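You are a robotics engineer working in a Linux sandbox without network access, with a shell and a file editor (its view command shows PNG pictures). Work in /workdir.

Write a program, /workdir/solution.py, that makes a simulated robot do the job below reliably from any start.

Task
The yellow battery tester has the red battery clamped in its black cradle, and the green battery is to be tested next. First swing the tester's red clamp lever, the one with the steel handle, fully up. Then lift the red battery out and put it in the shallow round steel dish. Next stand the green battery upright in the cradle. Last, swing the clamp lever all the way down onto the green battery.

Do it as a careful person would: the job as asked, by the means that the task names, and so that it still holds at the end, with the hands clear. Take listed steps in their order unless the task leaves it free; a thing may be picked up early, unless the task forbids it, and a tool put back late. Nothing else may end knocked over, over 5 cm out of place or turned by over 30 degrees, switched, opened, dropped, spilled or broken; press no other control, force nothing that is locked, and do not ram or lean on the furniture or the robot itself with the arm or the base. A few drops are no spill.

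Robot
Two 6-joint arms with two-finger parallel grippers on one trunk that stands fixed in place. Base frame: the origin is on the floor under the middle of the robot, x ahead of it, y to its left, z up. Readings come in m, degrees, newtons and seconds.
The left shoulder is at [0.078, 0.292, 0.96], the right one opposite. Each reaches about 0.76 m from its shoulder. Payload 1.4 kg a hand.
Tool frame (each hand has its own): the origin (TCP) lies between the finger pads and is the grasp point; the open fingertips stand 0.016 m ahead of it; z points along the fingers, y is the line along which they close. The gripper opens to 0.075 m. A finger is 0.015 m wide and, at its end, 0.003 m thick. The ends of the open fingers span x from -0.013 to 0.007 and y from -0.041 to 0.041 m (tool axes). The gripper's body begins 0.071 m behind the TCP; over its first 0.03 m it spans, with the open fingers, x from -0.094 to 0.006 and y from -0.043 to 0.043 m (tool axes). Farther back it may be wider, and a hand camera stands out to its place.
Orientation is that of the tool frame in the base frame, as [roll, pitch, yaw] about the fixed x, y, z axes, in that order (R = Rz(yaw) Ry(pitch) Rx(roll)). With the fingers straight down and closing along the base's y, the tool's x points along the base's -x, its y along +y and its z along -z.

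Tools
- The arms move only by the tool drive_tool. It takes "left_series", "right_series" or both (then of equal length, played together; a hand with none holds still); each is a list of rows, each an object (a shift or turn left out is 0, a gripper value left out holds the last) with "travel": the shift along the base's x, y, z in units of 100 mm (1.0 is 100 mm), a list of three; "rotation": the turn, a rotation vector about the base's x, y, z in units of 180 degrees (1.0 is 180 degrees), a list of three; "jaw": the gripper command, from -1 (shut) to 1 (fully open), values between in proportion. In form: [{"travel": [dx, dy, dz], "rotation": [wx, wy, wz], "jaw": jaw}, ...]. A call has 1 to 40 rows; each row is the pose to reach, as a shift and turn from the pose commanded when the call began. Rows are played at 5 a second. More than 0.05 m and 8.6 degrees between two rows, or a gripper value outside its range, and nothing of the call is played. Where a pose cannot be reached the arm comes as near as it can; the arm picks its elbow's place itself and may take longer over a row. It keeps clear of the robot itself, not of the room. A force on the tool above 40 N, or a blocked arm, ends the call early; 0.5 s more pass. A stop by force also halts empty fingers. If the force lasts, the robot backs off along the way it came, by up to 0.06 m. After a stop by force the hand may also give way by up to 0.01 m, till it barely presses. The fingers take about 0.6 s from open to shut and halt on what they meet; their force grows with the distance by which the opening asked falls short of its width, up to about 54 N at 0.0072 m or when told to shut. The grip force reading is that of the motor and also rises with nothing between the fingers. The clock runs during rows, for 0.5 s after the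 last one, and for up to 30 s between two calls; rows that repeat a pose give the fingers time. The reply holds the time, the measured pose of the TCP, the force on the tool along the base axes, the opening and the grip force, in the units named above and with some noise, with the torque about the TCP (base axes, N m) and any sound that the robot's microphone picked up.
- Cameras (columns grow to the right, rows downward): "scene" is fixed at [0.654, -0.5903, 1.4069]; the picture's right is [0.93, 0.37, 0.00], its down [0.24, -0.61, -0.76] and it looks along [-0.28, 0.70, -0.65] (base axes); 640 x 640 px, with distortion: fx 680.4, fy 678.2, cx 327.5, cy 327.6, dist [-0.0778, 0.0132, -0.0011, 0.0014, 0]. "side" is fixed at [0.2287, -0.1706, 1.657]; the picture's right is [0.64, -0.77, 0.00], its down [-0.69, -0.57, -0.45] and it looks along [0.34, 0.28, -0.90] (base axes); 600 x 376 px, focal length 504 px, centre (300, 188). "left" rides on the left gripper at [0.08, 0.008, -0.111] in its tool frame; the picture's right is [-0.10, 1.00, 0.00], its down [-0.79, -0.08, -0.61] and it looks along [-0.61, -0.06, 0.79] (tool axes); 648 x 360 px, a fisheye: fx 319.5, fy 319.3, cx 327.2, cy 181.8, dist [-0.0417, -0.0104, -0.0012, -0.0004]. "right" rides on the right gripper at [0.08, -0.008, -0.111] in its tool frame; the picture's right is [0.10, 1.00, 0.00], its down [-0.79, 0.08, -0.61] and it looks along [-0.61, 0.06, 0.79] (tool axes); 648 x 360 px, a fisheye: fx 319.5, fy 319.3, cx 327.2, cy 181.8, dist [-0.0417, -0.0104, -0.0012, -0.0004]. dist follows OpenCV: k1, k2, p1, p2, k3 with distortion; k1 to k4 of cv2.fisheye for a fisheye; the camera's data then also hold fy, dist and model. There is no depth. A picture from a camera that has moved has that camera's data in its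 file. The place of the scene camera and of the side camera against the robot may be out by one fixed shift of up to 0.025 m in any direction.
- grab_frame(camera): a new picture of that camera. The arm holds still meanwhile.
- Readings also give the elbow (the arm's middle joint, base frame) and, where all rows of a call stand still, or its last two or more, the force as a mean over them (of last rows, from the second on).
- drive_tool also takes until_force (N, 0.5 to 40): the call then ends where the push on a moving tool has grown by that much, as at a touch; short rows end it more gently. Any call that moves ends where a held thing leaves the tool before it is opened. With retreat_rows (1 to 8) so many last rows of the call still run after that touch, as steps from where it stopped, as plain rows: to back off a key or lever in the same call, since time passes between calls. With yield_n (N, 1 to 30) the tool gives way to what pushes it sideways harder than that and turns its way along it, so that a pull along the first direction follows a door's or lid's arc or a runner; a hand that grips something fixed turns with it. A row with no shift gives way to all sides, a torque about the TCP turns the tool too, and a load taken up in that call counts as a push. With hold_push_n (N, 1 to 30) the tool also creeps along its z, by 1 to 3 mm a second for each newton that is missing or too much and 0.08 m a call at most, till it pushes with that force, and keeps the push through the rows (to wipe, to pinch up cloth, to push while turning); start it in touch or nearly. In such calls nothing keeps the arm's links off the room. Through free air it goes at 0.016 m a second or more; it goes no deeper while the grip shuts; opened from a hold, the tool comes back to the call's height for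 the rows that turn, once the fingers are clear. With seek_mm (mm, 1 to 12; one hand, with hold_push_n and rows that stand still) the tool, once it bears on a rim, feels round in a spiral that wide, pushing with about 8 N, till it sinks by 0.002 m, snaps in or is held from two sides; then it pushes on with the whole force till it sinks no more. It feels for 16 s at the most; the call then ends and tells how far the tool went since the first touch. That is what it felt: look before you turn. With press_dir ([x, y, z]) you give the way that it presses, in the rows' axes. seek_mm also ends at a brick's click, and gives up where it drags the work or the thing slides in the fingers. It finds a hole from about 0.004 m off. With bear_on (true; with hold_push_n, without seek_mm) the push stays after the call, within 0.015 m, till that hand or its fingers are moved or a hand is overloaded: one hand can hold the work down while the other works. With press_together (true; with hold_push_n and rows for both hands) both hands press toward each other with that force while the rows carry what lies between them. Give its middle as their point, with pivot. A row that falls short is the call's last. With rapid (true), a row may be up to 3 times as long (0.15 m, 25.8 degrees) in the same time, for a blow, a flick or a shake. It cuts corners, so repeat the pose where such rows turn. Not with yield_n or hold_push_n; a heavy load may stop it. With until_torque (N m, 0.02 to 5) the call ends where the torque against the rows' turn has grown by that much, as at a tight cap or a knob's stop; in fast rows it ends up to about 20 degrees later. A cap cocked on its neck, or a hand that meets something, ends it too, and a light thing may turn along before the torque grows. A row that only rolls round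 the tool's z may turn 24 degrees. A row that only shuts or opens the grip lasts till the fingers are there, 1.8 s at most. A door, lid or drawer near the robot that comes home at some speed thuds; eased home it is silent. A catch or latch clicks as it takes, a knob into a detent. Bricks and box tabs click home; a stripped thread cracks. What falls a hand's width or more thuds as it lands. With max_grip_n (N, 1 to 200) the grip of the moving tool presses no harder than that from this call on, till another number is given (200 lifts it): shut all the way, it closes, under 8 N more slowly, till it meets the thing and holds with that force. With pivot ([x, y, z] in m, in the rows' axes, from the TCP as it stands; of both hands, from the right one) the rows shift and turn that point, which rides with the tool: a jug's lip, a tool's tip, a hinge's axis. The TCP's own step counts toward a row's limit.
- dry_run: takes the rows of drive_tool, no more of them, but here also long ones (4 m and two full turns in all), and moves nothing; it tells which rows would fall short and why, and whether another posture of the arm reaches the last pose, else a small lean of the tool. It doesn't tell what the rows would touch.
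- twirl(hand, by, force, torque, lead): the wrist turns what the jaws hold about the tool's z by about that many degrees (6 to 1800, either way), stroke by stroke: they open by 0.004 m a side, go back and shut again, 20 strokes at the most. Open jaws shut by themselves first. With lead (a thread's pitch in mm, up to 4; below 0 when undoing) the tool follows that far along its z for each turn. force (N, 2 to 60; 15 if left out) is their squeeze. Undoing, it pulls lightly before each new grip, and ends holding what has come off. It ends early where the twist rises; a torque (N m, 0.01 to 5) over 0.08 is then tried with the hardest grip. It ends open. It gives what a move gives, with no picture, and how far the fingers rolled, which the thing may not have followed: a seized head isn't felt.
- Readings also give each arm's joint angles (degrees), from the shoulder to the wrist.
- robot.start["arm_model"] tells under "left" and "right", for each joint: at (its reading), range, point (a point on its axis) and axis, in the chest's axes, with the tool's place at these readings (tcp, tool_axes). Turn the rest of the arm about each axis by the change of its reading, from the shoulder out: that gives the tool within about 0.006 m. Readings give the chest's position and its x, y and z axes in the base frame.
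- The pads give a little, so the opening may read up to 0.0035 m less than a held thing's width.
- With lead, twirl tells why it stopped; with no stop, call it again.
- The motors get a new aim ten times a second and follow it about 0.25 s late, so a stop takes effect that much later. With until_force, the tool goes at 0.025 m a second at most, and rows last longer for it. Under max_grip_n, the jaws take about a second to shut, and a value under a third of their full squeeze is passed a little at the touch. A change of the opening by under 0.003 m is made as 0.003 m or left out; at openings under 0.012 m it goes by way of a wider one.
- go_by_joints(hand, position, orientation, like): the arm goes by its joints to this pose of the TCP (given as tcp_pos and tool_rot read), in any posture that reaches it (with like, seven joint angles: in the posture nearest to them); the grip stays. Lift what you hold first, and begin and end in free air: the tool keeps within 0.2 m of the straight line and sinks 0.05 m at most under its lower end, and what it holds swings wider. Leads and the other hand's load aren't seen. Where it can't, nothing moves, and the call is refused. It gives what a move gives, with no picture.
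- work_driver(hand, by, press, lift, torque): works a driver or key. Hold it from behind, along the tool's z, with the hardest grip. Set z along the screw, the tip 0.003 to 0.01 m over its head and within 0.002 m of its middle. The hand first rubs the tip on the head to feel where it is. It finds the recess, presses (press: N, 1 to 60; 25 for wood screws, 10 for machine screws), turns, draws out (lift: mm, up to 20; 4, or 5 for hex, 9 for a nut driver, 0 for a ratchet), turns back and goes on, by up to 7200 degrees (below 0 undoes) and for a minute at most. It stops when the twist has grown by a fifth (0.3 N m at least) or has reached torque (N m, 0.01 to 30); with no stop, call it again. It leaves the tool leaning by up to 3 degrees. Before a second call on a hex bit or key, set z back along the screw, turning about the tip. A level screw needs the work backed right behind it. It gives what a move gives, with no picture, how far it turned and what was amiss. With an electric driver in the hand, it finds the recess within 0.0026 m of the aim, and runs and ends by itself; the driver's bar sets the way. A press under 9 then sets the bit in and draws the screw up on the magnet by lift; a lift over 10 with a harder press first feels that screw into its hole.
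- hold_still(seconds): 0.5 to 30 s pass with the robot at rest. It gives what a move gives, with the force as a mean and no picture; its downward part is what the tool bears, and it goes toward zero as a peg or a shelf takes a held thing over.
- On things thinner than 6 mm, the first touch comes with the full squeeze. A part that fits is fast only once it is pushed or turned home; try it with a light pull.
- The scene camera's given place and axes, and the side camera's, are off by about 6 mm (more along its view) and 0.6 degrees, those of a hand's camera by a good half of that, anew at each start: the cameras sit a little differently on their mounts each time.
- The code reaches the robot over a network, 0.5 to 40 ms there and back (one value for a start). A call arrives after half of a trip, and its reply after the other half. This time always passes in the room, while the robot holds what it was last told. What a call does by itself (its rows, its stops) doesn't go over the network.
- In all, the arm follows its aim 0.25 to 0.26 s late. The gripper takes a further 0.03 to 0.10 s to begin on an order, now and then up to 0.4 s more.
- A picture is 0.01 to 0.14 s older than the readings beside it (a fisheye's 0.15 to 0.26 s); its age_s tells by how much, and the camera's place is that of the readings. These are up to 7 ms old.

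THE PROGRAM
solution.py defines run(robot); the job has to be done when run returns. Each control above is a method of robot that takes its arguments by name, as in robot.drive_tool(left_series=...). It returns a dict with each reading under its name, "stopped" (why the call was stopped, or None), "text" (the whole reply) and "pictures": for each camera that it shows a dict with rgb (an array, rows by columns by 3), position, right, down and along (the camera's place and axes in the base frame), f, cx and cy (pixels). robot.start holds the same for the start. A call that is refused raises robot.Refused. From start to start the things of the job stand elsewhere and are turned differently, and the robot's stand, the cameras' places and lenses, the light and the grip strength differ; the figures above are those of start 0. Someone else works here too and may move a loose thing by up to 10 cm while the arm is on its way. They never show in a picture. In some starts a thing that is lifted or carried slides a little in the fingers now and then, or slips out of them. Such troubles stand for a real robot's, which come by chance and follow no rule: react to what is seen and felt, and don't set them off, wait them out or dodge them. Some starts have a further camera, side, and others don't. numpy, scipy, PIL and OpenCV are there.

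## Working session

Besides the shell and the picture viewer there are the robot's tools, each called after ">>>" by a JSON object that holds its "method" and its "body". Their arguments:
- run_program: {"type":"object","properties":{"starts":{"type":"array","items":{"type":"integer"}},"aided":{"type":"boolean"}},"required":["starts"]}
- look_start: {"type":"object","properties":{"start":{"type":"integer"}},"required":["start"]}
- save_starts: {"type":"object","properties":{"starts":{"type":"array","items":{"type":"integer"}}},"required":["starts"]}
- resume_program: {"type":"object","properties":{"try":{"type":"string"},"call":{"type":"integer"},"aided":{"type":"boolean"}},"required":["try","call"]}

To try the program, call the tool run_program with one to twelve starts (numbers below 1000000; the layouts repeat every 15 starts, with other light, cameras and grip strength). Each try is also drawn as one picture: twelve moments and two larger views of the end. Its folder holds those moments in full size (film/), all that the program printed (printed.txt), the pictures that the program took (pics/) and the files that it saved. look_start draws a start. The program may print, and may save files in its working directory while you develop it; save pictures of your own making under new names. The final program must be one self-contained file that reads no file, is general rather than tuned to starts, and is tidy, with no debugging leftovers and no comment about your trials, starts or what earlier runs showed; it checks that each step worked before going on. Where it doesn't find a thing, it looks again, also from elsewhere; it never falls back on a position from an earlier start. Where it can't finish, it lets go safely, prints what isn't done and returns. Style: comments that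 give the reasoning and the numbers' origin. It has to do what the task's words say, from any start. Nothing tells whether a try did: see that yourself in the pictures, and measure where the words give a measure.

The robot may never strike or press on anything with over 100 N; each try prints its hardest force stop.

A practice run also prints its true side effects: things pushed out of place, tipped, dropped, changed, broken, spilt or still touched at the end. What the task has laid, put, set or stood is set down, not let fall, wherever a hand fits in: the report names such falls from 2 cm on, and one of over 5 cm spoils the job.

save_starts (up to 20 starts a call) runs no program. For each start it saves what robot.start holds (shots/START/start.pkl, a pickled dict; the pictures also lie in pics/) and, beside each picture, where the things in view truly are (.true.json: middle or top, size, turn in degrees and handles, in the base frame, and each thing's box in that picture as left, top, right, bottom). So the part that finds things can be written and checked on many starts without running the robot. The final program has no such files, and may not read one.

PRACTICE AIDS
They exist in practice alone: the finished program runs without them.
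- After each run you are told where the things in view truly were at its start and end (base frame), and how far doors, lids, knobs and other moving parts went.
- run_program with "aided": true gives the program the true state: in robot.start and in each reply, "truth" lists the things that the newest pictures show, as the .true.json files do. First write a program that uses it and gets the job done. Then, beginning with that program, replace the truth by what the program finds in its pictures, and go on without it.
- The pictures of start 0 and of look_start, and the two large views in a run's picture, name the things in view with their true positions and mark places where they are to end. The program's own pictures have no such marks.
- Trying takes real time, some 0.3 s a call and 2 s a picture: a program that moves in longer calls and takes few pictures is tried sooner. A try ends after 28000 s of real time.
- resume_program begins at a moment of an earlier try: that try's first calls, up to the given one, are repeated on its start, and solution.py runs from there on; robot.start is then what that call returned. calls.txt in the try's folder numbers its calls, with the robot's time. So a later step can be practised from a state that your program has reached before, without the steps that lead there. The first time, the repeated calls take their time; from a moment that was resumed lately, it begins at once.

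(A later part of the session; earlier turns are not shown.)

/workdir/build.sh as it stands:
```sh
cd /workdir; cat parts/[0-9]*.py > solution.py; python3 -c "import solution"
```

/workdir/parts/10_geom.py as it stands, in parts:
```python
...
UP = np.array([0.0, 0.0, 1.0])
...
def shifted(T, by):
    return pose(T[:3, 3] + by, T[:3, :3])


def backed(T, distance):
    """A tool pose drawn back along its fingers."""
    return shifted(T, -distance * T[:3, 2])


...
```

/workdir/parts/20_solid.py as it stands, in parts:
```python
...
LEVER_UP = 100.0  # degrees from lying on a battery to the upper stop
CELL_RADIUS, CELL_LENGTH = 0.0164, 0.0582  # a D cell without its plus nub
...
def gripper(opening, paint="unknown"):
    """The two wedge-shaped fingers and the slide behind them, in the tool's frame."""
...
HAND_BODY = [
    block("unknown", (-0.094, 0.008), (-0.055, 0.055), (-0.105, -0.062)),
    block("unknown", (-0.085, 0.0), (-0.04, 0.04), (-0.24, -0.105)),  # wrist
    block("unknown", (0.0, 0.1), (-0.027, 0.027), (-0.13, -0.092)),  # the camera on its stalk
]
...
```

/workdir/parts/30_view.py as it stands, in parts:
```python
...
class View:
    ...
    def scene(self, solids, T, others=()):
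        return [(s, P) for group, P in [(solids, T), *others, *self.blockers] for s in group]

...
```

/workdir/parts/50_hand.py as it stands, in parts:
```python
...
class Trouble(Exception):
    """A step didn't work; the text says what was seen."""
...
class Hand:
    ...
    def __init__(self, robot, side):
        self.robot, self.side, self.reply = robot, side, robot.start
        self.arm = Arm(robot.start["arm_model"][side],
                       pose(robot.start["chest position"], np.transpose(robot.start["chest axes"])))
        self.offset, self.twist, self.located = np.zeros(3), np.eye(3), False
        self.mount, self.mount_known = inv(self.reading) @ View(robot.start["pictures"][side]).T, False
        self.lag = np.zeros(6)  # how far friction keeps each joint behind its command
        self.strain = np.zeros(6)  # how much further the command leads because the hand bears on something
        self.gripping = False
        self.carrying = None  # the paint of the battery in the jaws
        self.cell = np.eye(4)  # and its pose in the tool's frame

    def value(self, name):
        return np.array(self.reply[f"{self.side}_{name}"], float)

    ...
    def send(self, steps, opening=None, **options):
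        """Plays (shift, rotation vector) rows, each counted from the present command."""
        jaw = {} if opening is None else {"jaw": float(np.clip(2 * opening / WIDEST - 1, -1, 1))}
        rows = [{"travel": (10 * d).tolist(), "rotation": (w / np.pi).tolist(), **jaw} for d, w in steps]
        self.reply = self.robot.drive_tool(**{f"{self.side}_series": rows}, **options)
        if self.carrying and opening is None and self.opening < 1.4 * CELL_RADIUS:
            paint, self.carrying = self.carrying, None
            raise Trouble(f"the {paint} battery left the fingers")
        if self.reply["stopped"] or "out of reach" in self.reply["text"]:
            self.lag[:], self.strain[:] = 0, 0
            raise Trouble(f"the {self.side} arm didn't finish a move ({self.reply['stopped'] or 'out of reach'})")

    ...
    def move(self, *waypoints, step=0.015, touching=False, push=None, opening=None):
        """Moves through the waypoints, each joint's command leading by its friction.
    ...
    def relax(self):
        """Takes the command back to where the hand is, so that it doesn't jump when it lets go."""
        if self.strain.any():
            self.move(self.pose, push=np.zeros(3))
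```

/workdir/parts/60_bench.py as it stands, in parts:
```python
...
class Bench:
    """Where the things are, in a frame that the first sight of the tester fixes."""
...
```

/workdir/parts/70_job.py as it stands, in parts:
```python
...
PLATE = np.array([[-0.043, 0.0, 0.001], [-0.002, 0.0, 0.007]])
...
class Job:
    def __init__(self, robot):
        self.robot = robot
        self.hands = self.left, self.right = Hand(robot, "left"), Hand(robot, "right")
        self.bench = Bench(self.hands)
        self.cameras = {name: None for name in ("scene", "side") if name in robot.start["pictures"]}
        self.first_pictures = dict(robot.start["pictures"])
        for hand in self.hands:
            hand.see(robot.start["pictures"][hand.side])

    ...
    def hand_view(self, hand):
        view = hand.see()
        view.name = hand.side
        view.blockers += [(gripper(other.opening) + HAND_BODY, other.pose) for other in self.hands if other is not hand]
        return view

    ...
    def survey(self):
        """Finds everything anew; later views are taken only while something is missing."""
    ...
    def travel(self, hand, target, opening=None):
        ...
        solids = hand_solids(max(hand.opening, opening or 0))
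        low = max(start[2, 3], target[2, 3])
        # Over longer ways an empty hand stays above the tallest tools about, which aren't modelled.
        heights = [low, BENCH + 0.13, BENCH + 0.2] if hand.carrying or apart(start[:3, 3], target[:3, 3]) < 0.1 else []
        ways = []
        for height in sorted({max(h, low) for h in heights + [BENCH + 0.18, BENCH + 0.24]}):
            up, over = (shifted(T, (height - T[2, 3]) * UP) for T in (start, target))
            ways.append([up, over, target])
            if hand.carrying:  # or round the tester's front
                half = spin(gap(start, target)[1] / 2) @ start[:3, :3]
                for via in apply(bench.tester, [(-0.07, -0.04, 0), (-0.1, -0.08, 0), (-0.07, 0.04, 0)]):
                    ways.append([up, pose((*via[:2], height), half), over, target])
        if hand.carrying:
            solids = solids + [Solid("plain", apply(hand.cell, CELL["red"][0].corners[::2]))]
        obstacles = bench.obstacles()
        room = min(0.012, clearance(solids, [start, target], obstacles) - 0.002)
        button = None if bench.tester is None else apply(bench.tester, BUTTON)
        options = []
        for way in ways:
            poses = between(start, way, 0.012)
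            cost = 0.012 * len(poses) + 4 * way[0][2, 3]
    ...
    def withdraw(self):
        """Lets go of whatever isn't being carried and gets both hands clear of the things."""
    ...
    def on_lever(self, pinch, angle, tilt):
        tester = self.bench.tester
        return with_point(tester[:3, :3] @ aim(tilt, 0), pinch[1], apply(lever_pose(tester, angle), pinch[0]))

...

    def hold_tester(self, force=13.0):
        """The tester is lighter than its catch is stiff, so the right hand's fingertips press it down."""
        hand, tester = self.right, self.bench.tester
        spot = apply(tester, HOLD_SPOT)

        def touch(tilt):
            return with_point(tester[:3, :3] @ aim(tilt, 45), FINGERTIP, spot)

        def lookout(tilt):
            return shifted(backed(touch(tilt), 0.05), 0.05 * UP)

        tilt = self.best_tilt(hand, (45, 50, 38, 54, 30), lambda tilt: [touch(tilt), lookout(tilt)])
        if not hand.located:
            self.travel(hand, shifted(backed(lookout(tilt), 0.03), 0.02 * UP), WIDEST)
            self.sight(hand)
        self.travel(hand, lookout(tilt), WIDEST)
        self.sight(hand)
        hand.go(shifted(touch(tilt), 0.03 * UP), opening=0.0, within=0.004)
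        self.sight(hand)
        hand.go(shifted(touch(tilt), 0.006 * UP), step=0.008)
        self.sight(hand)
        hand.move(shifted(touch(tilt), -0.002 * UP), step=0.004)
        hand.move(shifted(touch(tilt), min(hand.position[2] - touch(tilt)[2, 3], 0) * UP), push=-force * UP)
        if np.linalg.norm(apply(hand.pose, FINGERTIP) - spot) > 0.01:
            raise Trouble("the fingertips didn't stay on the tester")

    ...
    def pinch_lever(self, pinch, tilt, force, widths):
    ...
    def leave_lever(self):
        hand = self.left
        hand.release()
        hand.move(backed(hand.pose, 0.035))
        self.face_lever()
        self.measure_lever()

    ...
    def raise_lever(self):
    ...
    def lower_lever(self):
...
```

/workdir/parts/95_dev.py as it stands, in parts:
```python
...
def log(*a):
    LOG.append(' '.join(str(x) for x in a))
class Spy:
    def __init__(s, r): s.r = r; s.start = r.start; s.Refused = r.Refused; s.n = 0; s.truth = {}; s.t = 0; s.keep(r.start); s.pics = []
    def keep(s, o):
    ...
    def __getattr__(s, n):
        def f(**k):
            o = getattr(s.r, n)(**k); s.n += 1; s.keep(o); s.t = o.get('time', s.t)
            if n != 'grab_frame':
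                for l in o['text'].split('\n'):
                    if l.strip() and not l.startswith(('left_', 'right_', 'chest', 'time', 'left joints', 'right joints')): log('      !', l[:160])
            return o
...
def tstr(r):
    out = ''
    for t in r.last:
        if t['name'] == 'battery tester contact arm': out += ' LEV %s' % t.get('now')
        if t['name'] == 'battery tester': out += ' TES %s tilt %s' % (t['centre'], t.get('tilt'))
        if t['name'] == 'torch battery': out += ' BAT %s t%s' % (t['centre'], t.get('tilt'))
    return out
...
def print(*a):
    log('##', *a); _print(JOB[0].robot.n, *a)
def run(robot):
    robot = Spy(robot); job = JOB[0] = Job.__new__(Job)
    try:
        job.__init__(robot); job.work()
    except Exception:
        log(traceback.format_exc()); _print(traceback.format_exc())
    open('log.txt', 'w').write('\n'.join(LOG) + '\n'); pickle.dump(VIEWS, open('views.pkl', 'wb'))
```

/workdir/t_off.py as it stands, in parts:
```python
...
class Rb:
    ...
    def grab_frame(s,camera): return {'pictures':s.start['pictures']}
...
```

```bash
cd /workdir; cat ident.py; ls runs/006*/log.pkl
```

```text
from dev import *
from kin import Kin
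for run in sys.argv[1:]:
  st,log=pickle.load(open(run+'/log.pkl','rb'))
  for h in('left','right'):
    K=Kin(st,h);C=pose(st[h+'_tcp_pos'],turn('xyz',st[h+'_tool_rot']));D=[];Tq=[];q=None
    for n,k,r in log:
        if n!='drive_tool' or h+'_series' not in k: continue
        row=k[h+'_series'][-1];C=pose(C[:3,3]+np.array(row['travel'])/10,spin(np.array(row['rotation'])*np.pi)@C[:3,:3])
        M=pose(r[h+'_tcp_pos'],turn('xyz',r[h+'_tool_rot']))
        q0=np.radians(r[h+'_joint angles'])[[0,1,3,4,5,6]]
        qm,e=K.ik(M[:3,3],M[:3,:3],q0);qc,e2=K.ik(C[:3,3],C[:3,:3],q0)
        p,R,P,A=K.fk(q0);J=np.vstack([np.cross(A,p-P).T,A.T])
        D.append(np.degrees(qc-qm));Tq.append(-J.T@np.r_[r[h+'_ft_force'],r[h+'_ft_torque']])
    D=np.array(D);Tq=np.array(Tq)
    print(run,h,len(D))
    for j in range(6):
        a,b=np.polyfit(np.radians(D[:,j]),Tq[:,j],1);print(j,'k=%.1f b=%.2f res %.2f'%(a,b,np.std(Tq[:,j]-a*np.radians(D[:,j])-b)),'lag pct',np.percentile(D[:,j],[5,25,50,75,95]).round(2),'tq',np.percentile(Tq[:,j],[5,50,95]).round(2))
    if h=='right':print(np.c_[D,Tq][-10:].round(2))
runs/006_start13/log.pkl
runs/006_start8/log.pkl
```

```bash
cd /workdir; python3 -c "
import json,glob
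for t in json.load(open(glob.glob('shots/8/pics/*scene.true.json')[0]))['things'][:8]: print(t)"
python3 - <<'E'
p='/workdir/parts/50_hand.py';s=open(p).read()
s=s.replace('''        if self.carrying and opening is None and self.opening < 1.4 * CELL_RADIUS:
            paint, self.carrying = self.carrying, None
            raise Trouble(f"the {paint} battery left the fingers")
        if self.reply["stopped"] or "out of reach" in self.reply["text"]:
            self.lag[:], self.strain[:] = 0, 0
''','''        if self.reply["stopped"]:  # a stop takes both arms' commands back to where they are
            for hand in (self, self.other):
                hand.reply, hand.lag, hand.strain = self.reply, np.zeros(6), np.zeros(6)
        if self.carrying and self.opening < 1.4 * CELL_RADIUS:
            paint, self.carrying = self.carrying, None
            raise Trouble(f"the {paint} battery left the fingers")
        if self.reply["stopped"] or "out of reach" in self.reply["text"]:
''')
s=s.replace("        self.gripping = False\n        self.carrying","        self.other = None\n        self.gripping = False\n        self.carrying")
open(p,'w').write(s)
p='/workdir/parts/70_job.py';s=open(p).read()
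s=s.replace('''        self.bench = Bench(self.hands)
''','''        self.left.other, self.right.other = self.right, self.left
        self.bench = Bench(self.hands)
''')
s=s.replace('''view.blockers += [(gripper(other.opening) + HAND_BODY, other.pose) for other in self.hands if other is not hand]''','''view.blockers.append((gripper(hand.other.opening) + HAND_BODY, hand.other.pose))''')
s=s.replace('''                if hand.carrying:
                    hand.move(shifted(hand.pose, 0.03 * UP), push=np.zeros(3))
                elif near or hand.strain.any():
                    hand.move(shifted(backed(hand.pose, 0.035), 0.012 * UP), push=np.zeros(3))
''','''                hand.relax()
                if near:
                    lifted = shifted(hand.pose, 0.012 * UP)
                    hand.move(lifted, shifted(lifted, 0.018 * UP) if hand.carrying else backed(lifted, 0.04), step=0.01)
''')
s=s.replace("force=13.0","force=9.0")
open(p,'w').write(s)
p='/workdir/parts/95_dev.py';s=open(p).read()
s=s.replace("s.pics = []","s.calls = []").replace("            if n != 'grab_frame':\n","            if n != 'grab_frame':\n                s.calls.append((s.n, k, {a: b for a, b in o.items() if a not in ('pictures', 'truth')}))\n")
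s=s.replace("'left joints', 'right joints'","'left joints', 'right joints', 'stops so far'")
s=s.replace("pickle.dump(VIEWS, open('views.pkl', 'wb'))","pickle.dump(VIEWS, open('views.pkl', 'wb'))\n    pickle.dump(({a: b for a, b in robot.start.items() if a != 'pictures'}, robot.calls), open('calls.pkl', 'wb'))")
s=s.replace("""out += ' TES %s tilt %s' % (t['centre'], t.get('tilt'))""","""out += ' TES %s %s t%s' % (t['centre'], t.get('turn'), t.get('tilt'))""")
s=s.replace("""        if t['name'] == 'torch battery': out += ' BAT %s t%s' % (t['centre'], t.get('tilt'))""","""        if t['name'] == 'torch battery': out += ' B%s t%s' % (t['centre'], t.get('tilt'))""")
open(p,'w').write(s)
E
cat > parts/96_exp.py <<'E'
def swing(self, to):
    hand, bench = self.left, self.bench
    angles = np.linspace(bench.angle, to, int(abs(to - bench.angle) / 8) + 2)[1:]
    tilt = 55
    self.pinch_lever(PLATE, tilt, 4, (0.012, 0.022))
    for a in angles:
        hand.move(self.on_lever(PLATE, a, tilt), step=0.004)
        self.robot.grab_frame(camera='scene');self.robot.grab_frame(camera='left')
        log('EXP want %.0f' % a, 'grip', hand.value('grip_force'), tstr(self.robot), 'RF', np.round(hand.reply['right_ft_force']))
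    bench.angle = min(to, LEVER_UP)
    self.leave_lever()
Job.swing = swing
def work(self):
    self.survey()
    try:
        self.raise_lever(); self.withdraw(); self.survey(); self.lower_lever(); self.withdraw(); self.survey()
    except Trouble as t: print(t)
Job.work = work
E
sh build.sh
```

```text
{'name': 'battery tester contact arm', 'centre': [0.509, 0.092, 0.884], 'handles': [[0.508, 0.092, 0.904]], 'moves': 'turns', 'axis': [0.0, 1.0, 0.0], 'pivot': [0.537, 0.092, 0.874], 'now': 1.2, 'shut_open': [0.0, 100.0], 'box': [466, 354, 499, 392]}
{'name': 'torch battery', 'centre': [0.499, 0.092, 0.837], 'size': [0.031, 0.031, 0.06], 'yaw': -90.0, 'tilt': 0, 'foot_top_z': [0.807, 0.867], 'box': [459, 372, 486, 417]}
{'name': 'steel parts dish', 'centre': [0.348, -0.19, 0.793], 'size': [0.124, 0.121, 0.027], 'yaw': 23.0, 'tilt': 0, 'foot_top_z': [0.78, 0.807], 'box': [193, 390, 284, 458]}
{'name': 'torch battery', 'centre': [0.427, 0.165, 0.81], 'size': [0.031, 0.031, 0.06], 'yaw': 105.0, 'tilt': 0, 'foot_top_z': [0.78, 0.84], 'box': [465, 340, 491, 375]}
{'name': 'battery tester cradle', 'top': [0.5, 0.092, 0.807], 'size': [0.038, 0.038], 'yaw': -90.0}
{'name': 'battery tester test button', 'centre': [0.487, 0.008, 0.811], 'handles': [[0.487, 0.008, 0.817]], 'moves': 'slides', 'axis': [0.0, 0.0, -1.0], 'now': -0.0, 'shut_open': [0.0, 0.005], 'box': [409, 418, 424, 433]}
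{'name': 'battery tester', 'centre': [0.521, 0.048, 0.826], 'size': [0.15, 0.11, 0.092], 'yaw': -90.0, 'tilt': 0, 'foot_top_z': [0.78, 0.872], 'box': [387, 389, 522, 491]}
{'name': 'dry ball bearing', 'centre': [0.55, -0.19, 0.787], 'size': [0.044, 0.044, 0.014], 'yaw': -90.0, 'tilt': 0, 'foot_top_z': [0.78, 0.794], 'box': [295, 512, 334, 551]}
```

>>> {"method": "run_program", "body": {"starts": [8,13,2], "aided": true}}

```text
start 8: the program ran to its end; ended at 194 s after 192 calls; force stops 0; side effects: none; picture: runs/008_start8/film.png
truly, at the start (base frame, m): battery tester contact arm middle [0.509, 0.092, 0.884], turned to 1.2 degrees (shut 0.0, open 100.0); torch battery middle [0.499, 0.092, 0.837], turned -90.0 degrees; steel parts dish middle [0.348, -0.19, 0.793], turned 23.0 degrees; torch battery middle [0.427, 0.165, 0.81], turned 105.0 degrees; battery tester cradle top [0.5, 0.092, 0.807], turned -90.0 degrees; battery tester test button middle [0.487, 0.008, 0.811], slid to -0.0 (shut 0.0, open 0.005); battery tester middle [0.521, 0.048, 0.826], turned -90.0 degrees; dry ball bearing middle [0.55, -0.19, 0.787], turned -90.0 degrees; new spark plug middle [0.61, 0.255, 0.829], turned -90.0 degrees; combination spanner middle [0.51, 0.412, 0.783], turned -90.0 degrees; cylinder head middle [0.61, 0.3, 0.799], turned -90.0 degrees; old spark plug middle [0.61, 0.345, 0.829], turned -90.0 degrees
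truly, at the end (base frame, m): battery tester contact arm middle [0.513, 0.092, 0.884], turned to 1.2 degrees (shut 0.0, open 100.0); torch battery middle [0.503, 0.092, 0.837], turned -91.0 degrees; steel parts dish middle [0.348, -0.19, 0.793], turned 23.0 degrees; torch battery middle [0.427, 0.165, 0.81], turned 105.0 degrees; battery tester cradle top [0.503, 0.092, 0.807], turned -91.0 degrees; combination spanner middle [0.51, 0.412, 0.783], turned -90.0 degrees; sanding block middle [0.54, -0.58, 0.797], turned -90.0 degrees; old spark plug middle [0.61, 0.345, 0.829], turned -90.0 degrees; bearing packer lever middle [0.648, -0.395, 0.876], turned to -0.0 degrees (shut 0.0, open 14.0); socket middle [0.63, 0.46, 0.797], turned -90.0 degrees; cylinder head middle [0.61, 0.3, 0.799], turned -90.0 degrees; new spark plug middle [0.61, 0.255, 0.829], turned -90.0 degrees; dry ball bearing middle [0.55, -0.19, 0.787], turned -90.0 degrees
truly, parts that move: battery tester contact arm turns from 0 (shut) to 100 (open) degrees: 1.2 at the start, 1 to 100 on the way, 1.2 at the end; battery tester test button slides from 0 (shut) to 5 (open) mm: -0 at the start, -0 to -0 on the way, -0 at the end; bearing packer lid turns from 0 (shut) to 100 (open) degrees: -0 at the start, -0 to -0 on the way, -0 at the end; bearing packer lever turns from 0 (shut) to 14 (open) degrees: -0 at the start, -0 to -0 on the way, -0 at the end

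start 13: the program ran to its end; ended at 216 s after 216 calls; force stops 0; side effects: none; picture: runs/008_start13/film.png
truly, at the start (base frame, m): battery tester contact arm middle [0.609, 0.111, 0.884], turned to 1.2 degrees (shut 0.0, open 100.0); torch battery middle [0.599, 0.111, 0.837], turned -90.0 degrees; steel parts dish middle [0.51, -0.11, 0.793], turned -90.0 degrees; torch battery middle [0.6, 0.23, 0.81], turned -90.0 degrees; battery tester cradle top [0.599, 0.111, 0.807], turned -90.0 degrees; battery tester test button middle [0.587, 0.027, 0.811], slid to -0.0 (shut 0.0, open 0.005); battery tester middle [0.62, 0.067, 0.826], turned -90.0 degrees
truly, at the end (base frame, m): battery tester contact arm middle [0.603, 0.113, 0.884], turned to 1.2 degrees (shut 0.0, open 100.0); torch battery middle [0.593, 0.113, 0.837], turned -89.0 degrees; steel parts dish middle [0.51, -0.11, 0.793], turned -90.0 degrees; torch battery middle [0.6, 0.23, 0.81], turned -90.0 degrees; battery tester cradle top [0.594, 0.113, 0.807], turned -89.0 degrees
truly, parts that move: battery tester contact arm turns from 0 (shut) to 100 (open) degrees: 1.2 at the start, 1 to 100 on the way, 1.2 at the end; battery tester test button slides from 0 (shut) to 5 (open) mm: -0 at the start, -0 to -0 on the way, -0 at the end; bearing packer lid turns from 0 (shut) to 100 (open) degrees: -0 at the start, -0 to -0 on the way, -0 at the end; bearing packer lever turns from 0 (shut) to 14 (open) degrees: -0 at the start, -0 to -0 on the way, -0 at the end

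start 2: the program ran to its end; ended at 0 s after 0 calls; force stops 0; side effects: none; picture: runs/008_start2/film.png
truly, at the start (base frame, m): battery tester contact arm middle [0.559, -0.039, 0.884], turned to 1.2 degrees (shut 0.0, open 100.0); torch battery middle [0.549, -0.039, 0.837], turned -90.0 degrees; steel parts dish middle [0.46, -0.26, 0.793], turned -90.0 degrees; torch battery middle [0.55, 0.08, 0.81], turned -90.0 degrees; battery tester cradle top [0.549, -0.039, 0.807], turned -90.0 degrees; battery tester test button middle [0.537, -0.123, 0.811], slid to -0.0 (shut 0.0, open 0.005); battery tester middle [0.57, -0.083, 0.826], turned -90.0 degrees; dry ball bearing middle [0.6, -0.32, 0.787], turned -90.0 degrees; combination spanner middle [0.56, 0.282, 0.783], turned -90.0 degrees
truly, at the end (base frame, m): battery tester contact arm middle [0.559, -0.039, 0.884], turned to 1.2 degrees (shut 0.0, open 100.0); torch battery middle [0.549, -0.039, 0.837], turned -90.0 degrees; steel parts dish middle [0.46, -0.26, 0.793], turned -90.0 degrees; torch battery middle [0.55, 0.08, 0.81], turned -90.0 degrees; battery tester cradle top [0.549, -0.039, 0.807], turned -90.0 degrees; battery tester test button middle [0.537, -0.123, 0.811], slid to -0.0 (shut 0.0, open 0.005); battery tester middle [0.57, -0.083, 0.826], turned -90.0 degrees; dry ball bearing middle [0.6, -0.32, 0.787], turned -90.0 degrees; combination spanner middle [0.56, 0.282, 0.783], turned -90.0 degrees
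truly, parts that move: battery tester contact arm turns from 0 (shut) to 100 (open) degrees: 1.2 at the start, 1.2 to 1.2 on the way, 1.2 at the end; battery tester test button slides from 0 (shut) to 5 (open) mm: -0 at the start, -0 to -0 on the way, -0 at the end
0 the left hand finds no clear way
```

```bash
cd /workdir; for s in 8 13; do awk '/> swing/{f=1} /> leave_lever/{f=0} f' runs/008_start$s/log.txt | sed 's/ B\[[^]]*\] t[0-9]*//g' | grep -v 'loc tester' | cut -c1-150 | paste - - | cut -c1-250 | head -40; echo; done
```

```text
(no output)
```

```bash
cd /workdir; for s in 8 13; do awk '/> pinch_lever .55/{f=1} /> leave_lever/{f=0} f' runs/008_start$s/log.txt | sed 's/ B\[[^]]*\] t[0-9]*//g; s/EXP want//; s/ None t0//' | grep -v 'loc tester' | awk '/grip [0-9.]* F/{g=1;print;next} /pinch_lever/{g=0} g' | awk '/move/{printf "%s", substr($0,1,110);next} {print}' | cut -c1-230 ; echo; done
```

```text
   40 grip 17.9 F 6.1
   41 t51 l move [-11.9   1.3 108.7] err [-3.2  1.3 -6.3] [ 0.2  1.3 -0.1] F [-0.  1. -4.] My 0.02 op 17.7 str 24 grip 6.2  LEV 20.3 TES [0.521, 0.048, 0.826] RF [1. 1. 9.]
   44 t53 l move [ -9.6   1.6 113.8] err [-3.9  1.6 -6.4] [ 1.   1.6 -0.2] F [ 0. -3. -2.] My 0.09 op 17.7 str 32 grip 6.7  LEV 27.4 TES [0.521, 0.048, 0.826] RF [2. 2. 9.]
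   47 t54 l move [ -6.    1.3 119.1] err [-3.9  1.3 -5.8] [ 1.1  1.2 -0.4] F [-1.  0. -4.] My 0.11 op 17.9 str 40 grip 5.7  LEV 36.0 TES [0.521, 0.048, 0.826] RF [1. 0. 9.]
   50 t56 l move [  2.8   1.1 128. ] err [ 0.6  1.1 -1.1] [ 0.1  0.3 -0.1] F [-2.  1. -4.] My 0.05 op 17.9 str 48 grip 6.6  LEV 53.7 TES [0.521, 0.048, 0.826] RF [1. 0. 8.]
   53 t57 l move [  5.4   1.3 130.3] err [-1.6  1.3 -2.4] [0.1 0.4 0.1] F [-4.  1. -3.] My 0.06 op 17.9 str  56 grip 6.7  LEV 59.4 TES [0.52, 0.048, 0.826] RF [ 2.  0. 10.]
   56 t58 l move [ 10.    1.4 133.4] err [-2.3  1.4 -2.1] [ 0.   0.7 -0.2] F [-5.  3. -4.] My 0.01 op 17.7 str 64 grip 6.3  LEV 66.8 TES [0.52, 0.048, 0.826] RF [1. 1. 9.]
   59 t60 l move [ 15.7   1.7 135.7] err [-2.2  1.7 -1.9] [ 0.3  1.1 -0.1] F [-7.  2. -4.] My 0.03 op 17.7 str 72 grip 5.8  LEV 74.5 TES [0.521, 0.048, 0.826] RF [1. 1. 9.]
   62 t61 l move [ 23.5   1.1 138. ] err [-0.2  1.1 -0.9] [0.4 0.4 0.3] F [-7.  3. -3.] My 0.08 op 17.9 str  80 grip 6.9  LEV 84.4 TES [0.521, 0.048, 0.826] RF [ 2. -0.  9.]
   65 t62 l move [ 30.7   0.3 138.8] err [ 1.   0.3 -0.6] [-0.   0.1  0.3] F [-6.  3. -4.] My 0.08 op 17.7 str 88 grip 5.7  LEV 91.3 TES [0.522, 0.047, 0.826] RF [2. 1. 8.]
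   68 t64 l move [ 36.4  -0.1 138.4] err [ 0.8 -0.1 -0.6] [ 0.2 -0.  -0. ] F [-7.  4. -4.] My 0.07 op 17.7 str 96 grip 5.6  LEV 96.1 TES [0.523, 0.047, 0.826] RF [1. 0. 9.]
   71 t65 l move [ 41.9  -0.9 137.7] err [ 0.4 -0.9 -0.2] [-0.  -0.  -0.3] F [-7.  2. -3.] My 0.01 op 17.7 str 104 grip 5.5  LEV 100.0 TES [0.525, 0.047, 0.826] RF [0. 1. 9.]
   107 grip 17.7 F 6.7
   108 t119 l move [ 36.6  -1.9 141.1] err [ 4.5 -2.1  1.7] [-0.6 -1.  -0. ] F [ 5. -2.  0.] My 0.03 op 17.7 s 91 grip 5.8  LEV 97.3 TES [0.525, 0.047, 0.826] RF [2. 1. 9.]
   111 t120 l move [ 29.3  -1.7 141.5] err [ 2.9 -1.8  2.2] [-0.5 -0.9  0.1] F [ 5. -3.  1.] My -0.09 op 17.9  84 grip 7.3  LEV 89.1 TES [0.525, 0.047, 0.826] RF [2. 0. 8.]
   114 t122 l move [ 21.2  -1.6 140.7] err [ 0.4 -1.6  2.3] [-0.3 -0.8 -0.1] F [ 6. -3. -0.] My -0.06 op 17.7  76 grip 6.2  LEV 79.5 TES [0.525, 0.047, 0.826] RF [2. 1. 8.]
   117 t123 l move [ 13.8  -1.1 139. ] err [-1.6 -1.   2.2] [-0.   0.1  0. ] F [ 6. -2. -0.] My -0.06 op 17.7  69 grip 5.7  LEV 69.6 TES [0.525, 0.047, 0.826] RF [1. 1. 9.]
   120 t124 l move [  9.5  -1.6 136.9] err [-0.8 -1.5  2.4] [-0.2 -0.1  0. ] F [ 5. -3.  1.] My -0.03 op 17.7  61 grip 6.4  LEV 64.0 TES [0.525, 0.047, 0.826] RF [ 2.  0. 10.]
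   123 t125 l move [  3.7  -1.4 133.9] err [-1.7 -1.3  2.3] [-0.1 -0.4 -0.2] F [ 5. -3. -0.] My -0.03 op 17.7  54 grip 6.2  LEV 55.9 TES [0.525, 0.047, 0.826] RF [1. 1. 8.]
   126 t126 l move [  2.8  -0.3 131.9] err [ 1.7 -0.3  3.8] [-0.3 -0.7  0.3] F [ 2. -2.  2.] My -0.10 op 17.7  46 grip 7.0  LEV 53.3 TES [0.525, 0.047, 0.826] RF [2. 1. 9.]
   129 t128 l move [ -5.3  -0.7 123.4] err [-2.5 -0.6 -0.6] [0.  0.2 0.1] F [ 2. -1.  2.] My -0.14 op 17.7 str 39 grip 6.4  LEV 38.6 TES [0.525, 0.047, 0.826] RF [1. 1. 8.]
   132 t129 l move [ -8.7  -0.  118.3] err [-2.4  0.1 -1.1] [ 0.1  0.7 -0.2] F [ 1. -0.  4.] My -0.09 op 17.7  31 grip 6.5  LEV 31.1 TES [0.525, 0.047, 0.826] RF [2. 0. 9.]
   135 t130 l move [-12.1  -1.3 112.6] err [-3.3 -1.2 -1.9] [-0.2  0.  -0.1] F [-0.  1.  3.] My 0.00 op 17.7 s 24 grip 6.8  LEV 23.5 TES [0.525, 0.047, 0.826] RF [3. 1. 8.]
   138 t131 l move [-13.3   0.3 107.4] err [-2.3  0.4 -1.8] [-0.2  0.2 -0.1] F [-0. -0.  2.] My 0.01 op 17.9 s 16 grip 7.0  LEV 16.6 TES [0.525, 0.047, 0.826] RF [1. 0. 9.]

   71 grip 17.9 F 6.1
   72 t81 l move [-10.    0.2 111.5] err [-1.2  0.2 -3.4] [-0.2  0.5 -0.1] F [-2.  1. -1.] My -0.11 op 17.9 st 24 grip 5.7  LEV 17.7 TES [0.62, 0.068, 0.826] RF [0. 0. 9.]
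   75 t82 l move [ -8.7   0.5 116.4] err [-2.9  0.5 -3.7] [0.1 0.9 0. ] F [-2.  0. -4.] My -0.04 op 17.9 str  32 grip 6.4  LEV 24.1 TES [0.62, 0.068, 0.826] RF [-1. -0.  9.]
   78 t83 l move [ -7.3   0.8 117.8] err [-5.1  0.8 -7.1] [0.6 1.9 0. ] F [-6.  2. -2.] My -0.03 op 17.9 str  40 grip 5.6  LEV 27.6 TES [0.62, 0.068, 0.826] RF [1. 0. 8.]
   81 t85 l move [ -3.2   0.7 122.2] err [-5.3  0.8 -6.9] [ 1.1  1.6 -0.6] F [-7.  0. -1.] My 0.12 op 17.9 str 48 grip 6.2  LEV 35.0 TES [0.621, 0.068, 0.826] RF [0. 0. 8.]
   84 t86 l move [  8.4   0.2 133.1] err [1.5 0.2 0.5] [ 0.1  0.1 -0.4] F [ 1. -1. -1.] My 0.20 op 17.9 str  56 grip 6.3  LEV 54.5 TES [0.621, 0.067, 0.826] RF [ 0. -0.  8.]
   87 t88 l move [ 13.1   0.5 135.5] err [ 1.   0.5 -0. ] [ 0.1 -0.1 -0. ] F [-8.  3. -2.] My 0.03 op 17.9 str 64 grip 6.2  LEV 62.4 TES [0.621, 0.067, 0.826] RF [0. 0. 8.]
   90 t89 l move [ 19.1   0.5 138.5] err [1.3 0.5 0.9] [-0.2  0.  -0. ] F [-7.  2. -2.] My 0.03 op 17.9 str  72 grip 5.6  LEV 71.2 TES [0.621, 0.067, 0.826] RF [0. 0. 8.]
   93 t90 l move [ 25.9   0.4 140.2] err [2.3 0.4 1.3] [-0.1 -0.5 -0. ] F [-10.   4.  -2.] My -0.01 op 17.9 st 80 grip 6.1  LEV 80.7 TES [0.621, 0.067, 0.826] RF [-1.  0.  8.]
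   96 t91 l move [ 30.5   0.2 140.8] err [0.9 0.2 1.4] [-0.1 -0.2  0. ] F [-8.  2. -1.] My 0.00 op 17.9 str  88 grip 6.7  LEV 87.1 TES [0.621, 0.067, 0.826] RF [0. 1. 8.]
   99 t92 l move [ 37.1   0.2 140.8] err [1.5 0.2 1.7] [-0.1 -0.1 -0. ] F [-9.  3. -1.] My -0.10 op 17.9 str  96 grip 5.7  LEV 95.6 TES [0.621, 0.067, 0.826] RF [ 0. -1.  9.]
   102 t93 l move [ 41.5  -0.1 140.4] err [ 0.  -0.1  2.5] [-0.   0.1 -0.3] F [-9.  2. -2.] My -0.10 op 17.9 s 104 grip 5.4  LEV 100.0 TES [0.622, 0.067, 0.826] RF [1. 0. 8.]
   145 grip 17.9 F 6.2
   146 t155 l move [ 36.5   0.2 137.1] err [ 4.3  0.  -2.2] [ 0.1 -0.6  0.2] F [ 7. -2. -1.] My 0.06 op 17.9 s 91 grip 5.6  LEV 99.3 TES [0.622, 0.067, 0.826] RF [4. 2. 8.]
   149 t156 l move [ 28.8  -0.  138.1] err [ 2.2 -0.1 -1.1] [-0.1 -0.9  0.1] F [ 8. -2. -0.] My -0.13 op 17.5  84 grip 5.2  LEV 89.0 TES [0.621, 0.067, 0.826] RF [4. 2. 8.]
   152 t157 l move [ 19.7  -0.1 136.1] err [-1.3 -0.  -2.3] [ 0.1  0.  -0.2] F [ 7. -1. -1.] My -0.05 op 17.9  76 grip 5.6  LEV 74.6 TES [0.621, 0.067, 0.826] RF [4. 2. 7.]
   155 t158 l move [ 16.    0.3 134.8] err [ 0.5  0.2 -2. ] [ 0.1 -0.3  0.3] F [ 8. -2. -0.] My -0.08 op 17.5  69 grip 4.7  LEV 68.6 TES [0.621, 0.067, 0.826] RF [4. 2. 8.]
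   158 t160 l move [ 10.8   0.3 133.3] err [ 0.5  0.2 -1.3] [-0.  -0.1  0.4] F [ 7. -3. -0.] My -0.12 op 17.9  61 grip 5.2  LEV 62.7 TES [0.62, 0.068, 0.826] RF [2. 2. 9.]
   161 t161 l move [  6.    1.  132.5] err [0.6 0.9 0.9] [ 0.1 -0.3  0.3] F [ 8. -2.  1.] My -0.11 op 17.9 str 54 grip 5.9  LEV 59.6 TES [0.618, 0.069, 0.826] RF [3. 2. 7.]
   164 t162 l move [  3.4   1.1 132. ] err [2.4 1.  3.9] [-0.2 -0.7  0.2] F [ 9. -2. -0.] My -0.08 op 17.9 str 46 grip 7.4  LEV 58.0 TES [0.617, 0.07, 0.826] RF [3. 2. 9.]
   167 t163 l move [  0.6   1.2 131.2] err [3.5 1.1 7.2] [-0.4 -1.6  0.5] F [ 8. -1.  1.] My -0.04 op 18.2 str 39 grip 8.4  LEV 56.2 TES [0.616, 0.07, 0.826] RF [3. 1. 9.]
   170 t165 l move [ -1.5   0.9 129. ] err [4.7 0.7 9.6] [-0.4 -1.8  0.5] F [ 6. -0.  0.] My -0.15 op 18.2 str 31 grip 7.8  LEV 53.3 TES [0.616, 0.07, 0.826] RF [3. 1. 8.]
   173 t166 l move [ -7.2   0.1 121.4] err [1.7 0.1 6.9] [ 0.1 -1.   0.3] F [4. 0. 2.] My -0.21 op 18.2 str  24 grip 6.3  LEV 39.4 TES [0.616, 0.07, 0.826] RF [3. 1. 8.]
   176 t168 l move [-13.7  -0.  108.4] err [-2.7  0.1 -0.8] [-0.1  0.2  0.2] F [-1.  2.  2.] My -0.16 op 19.0  16 grip 4.8  LEV 19.3 TES [0.616, 0.07, 0.826] RF [3. 1. 7.]
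```

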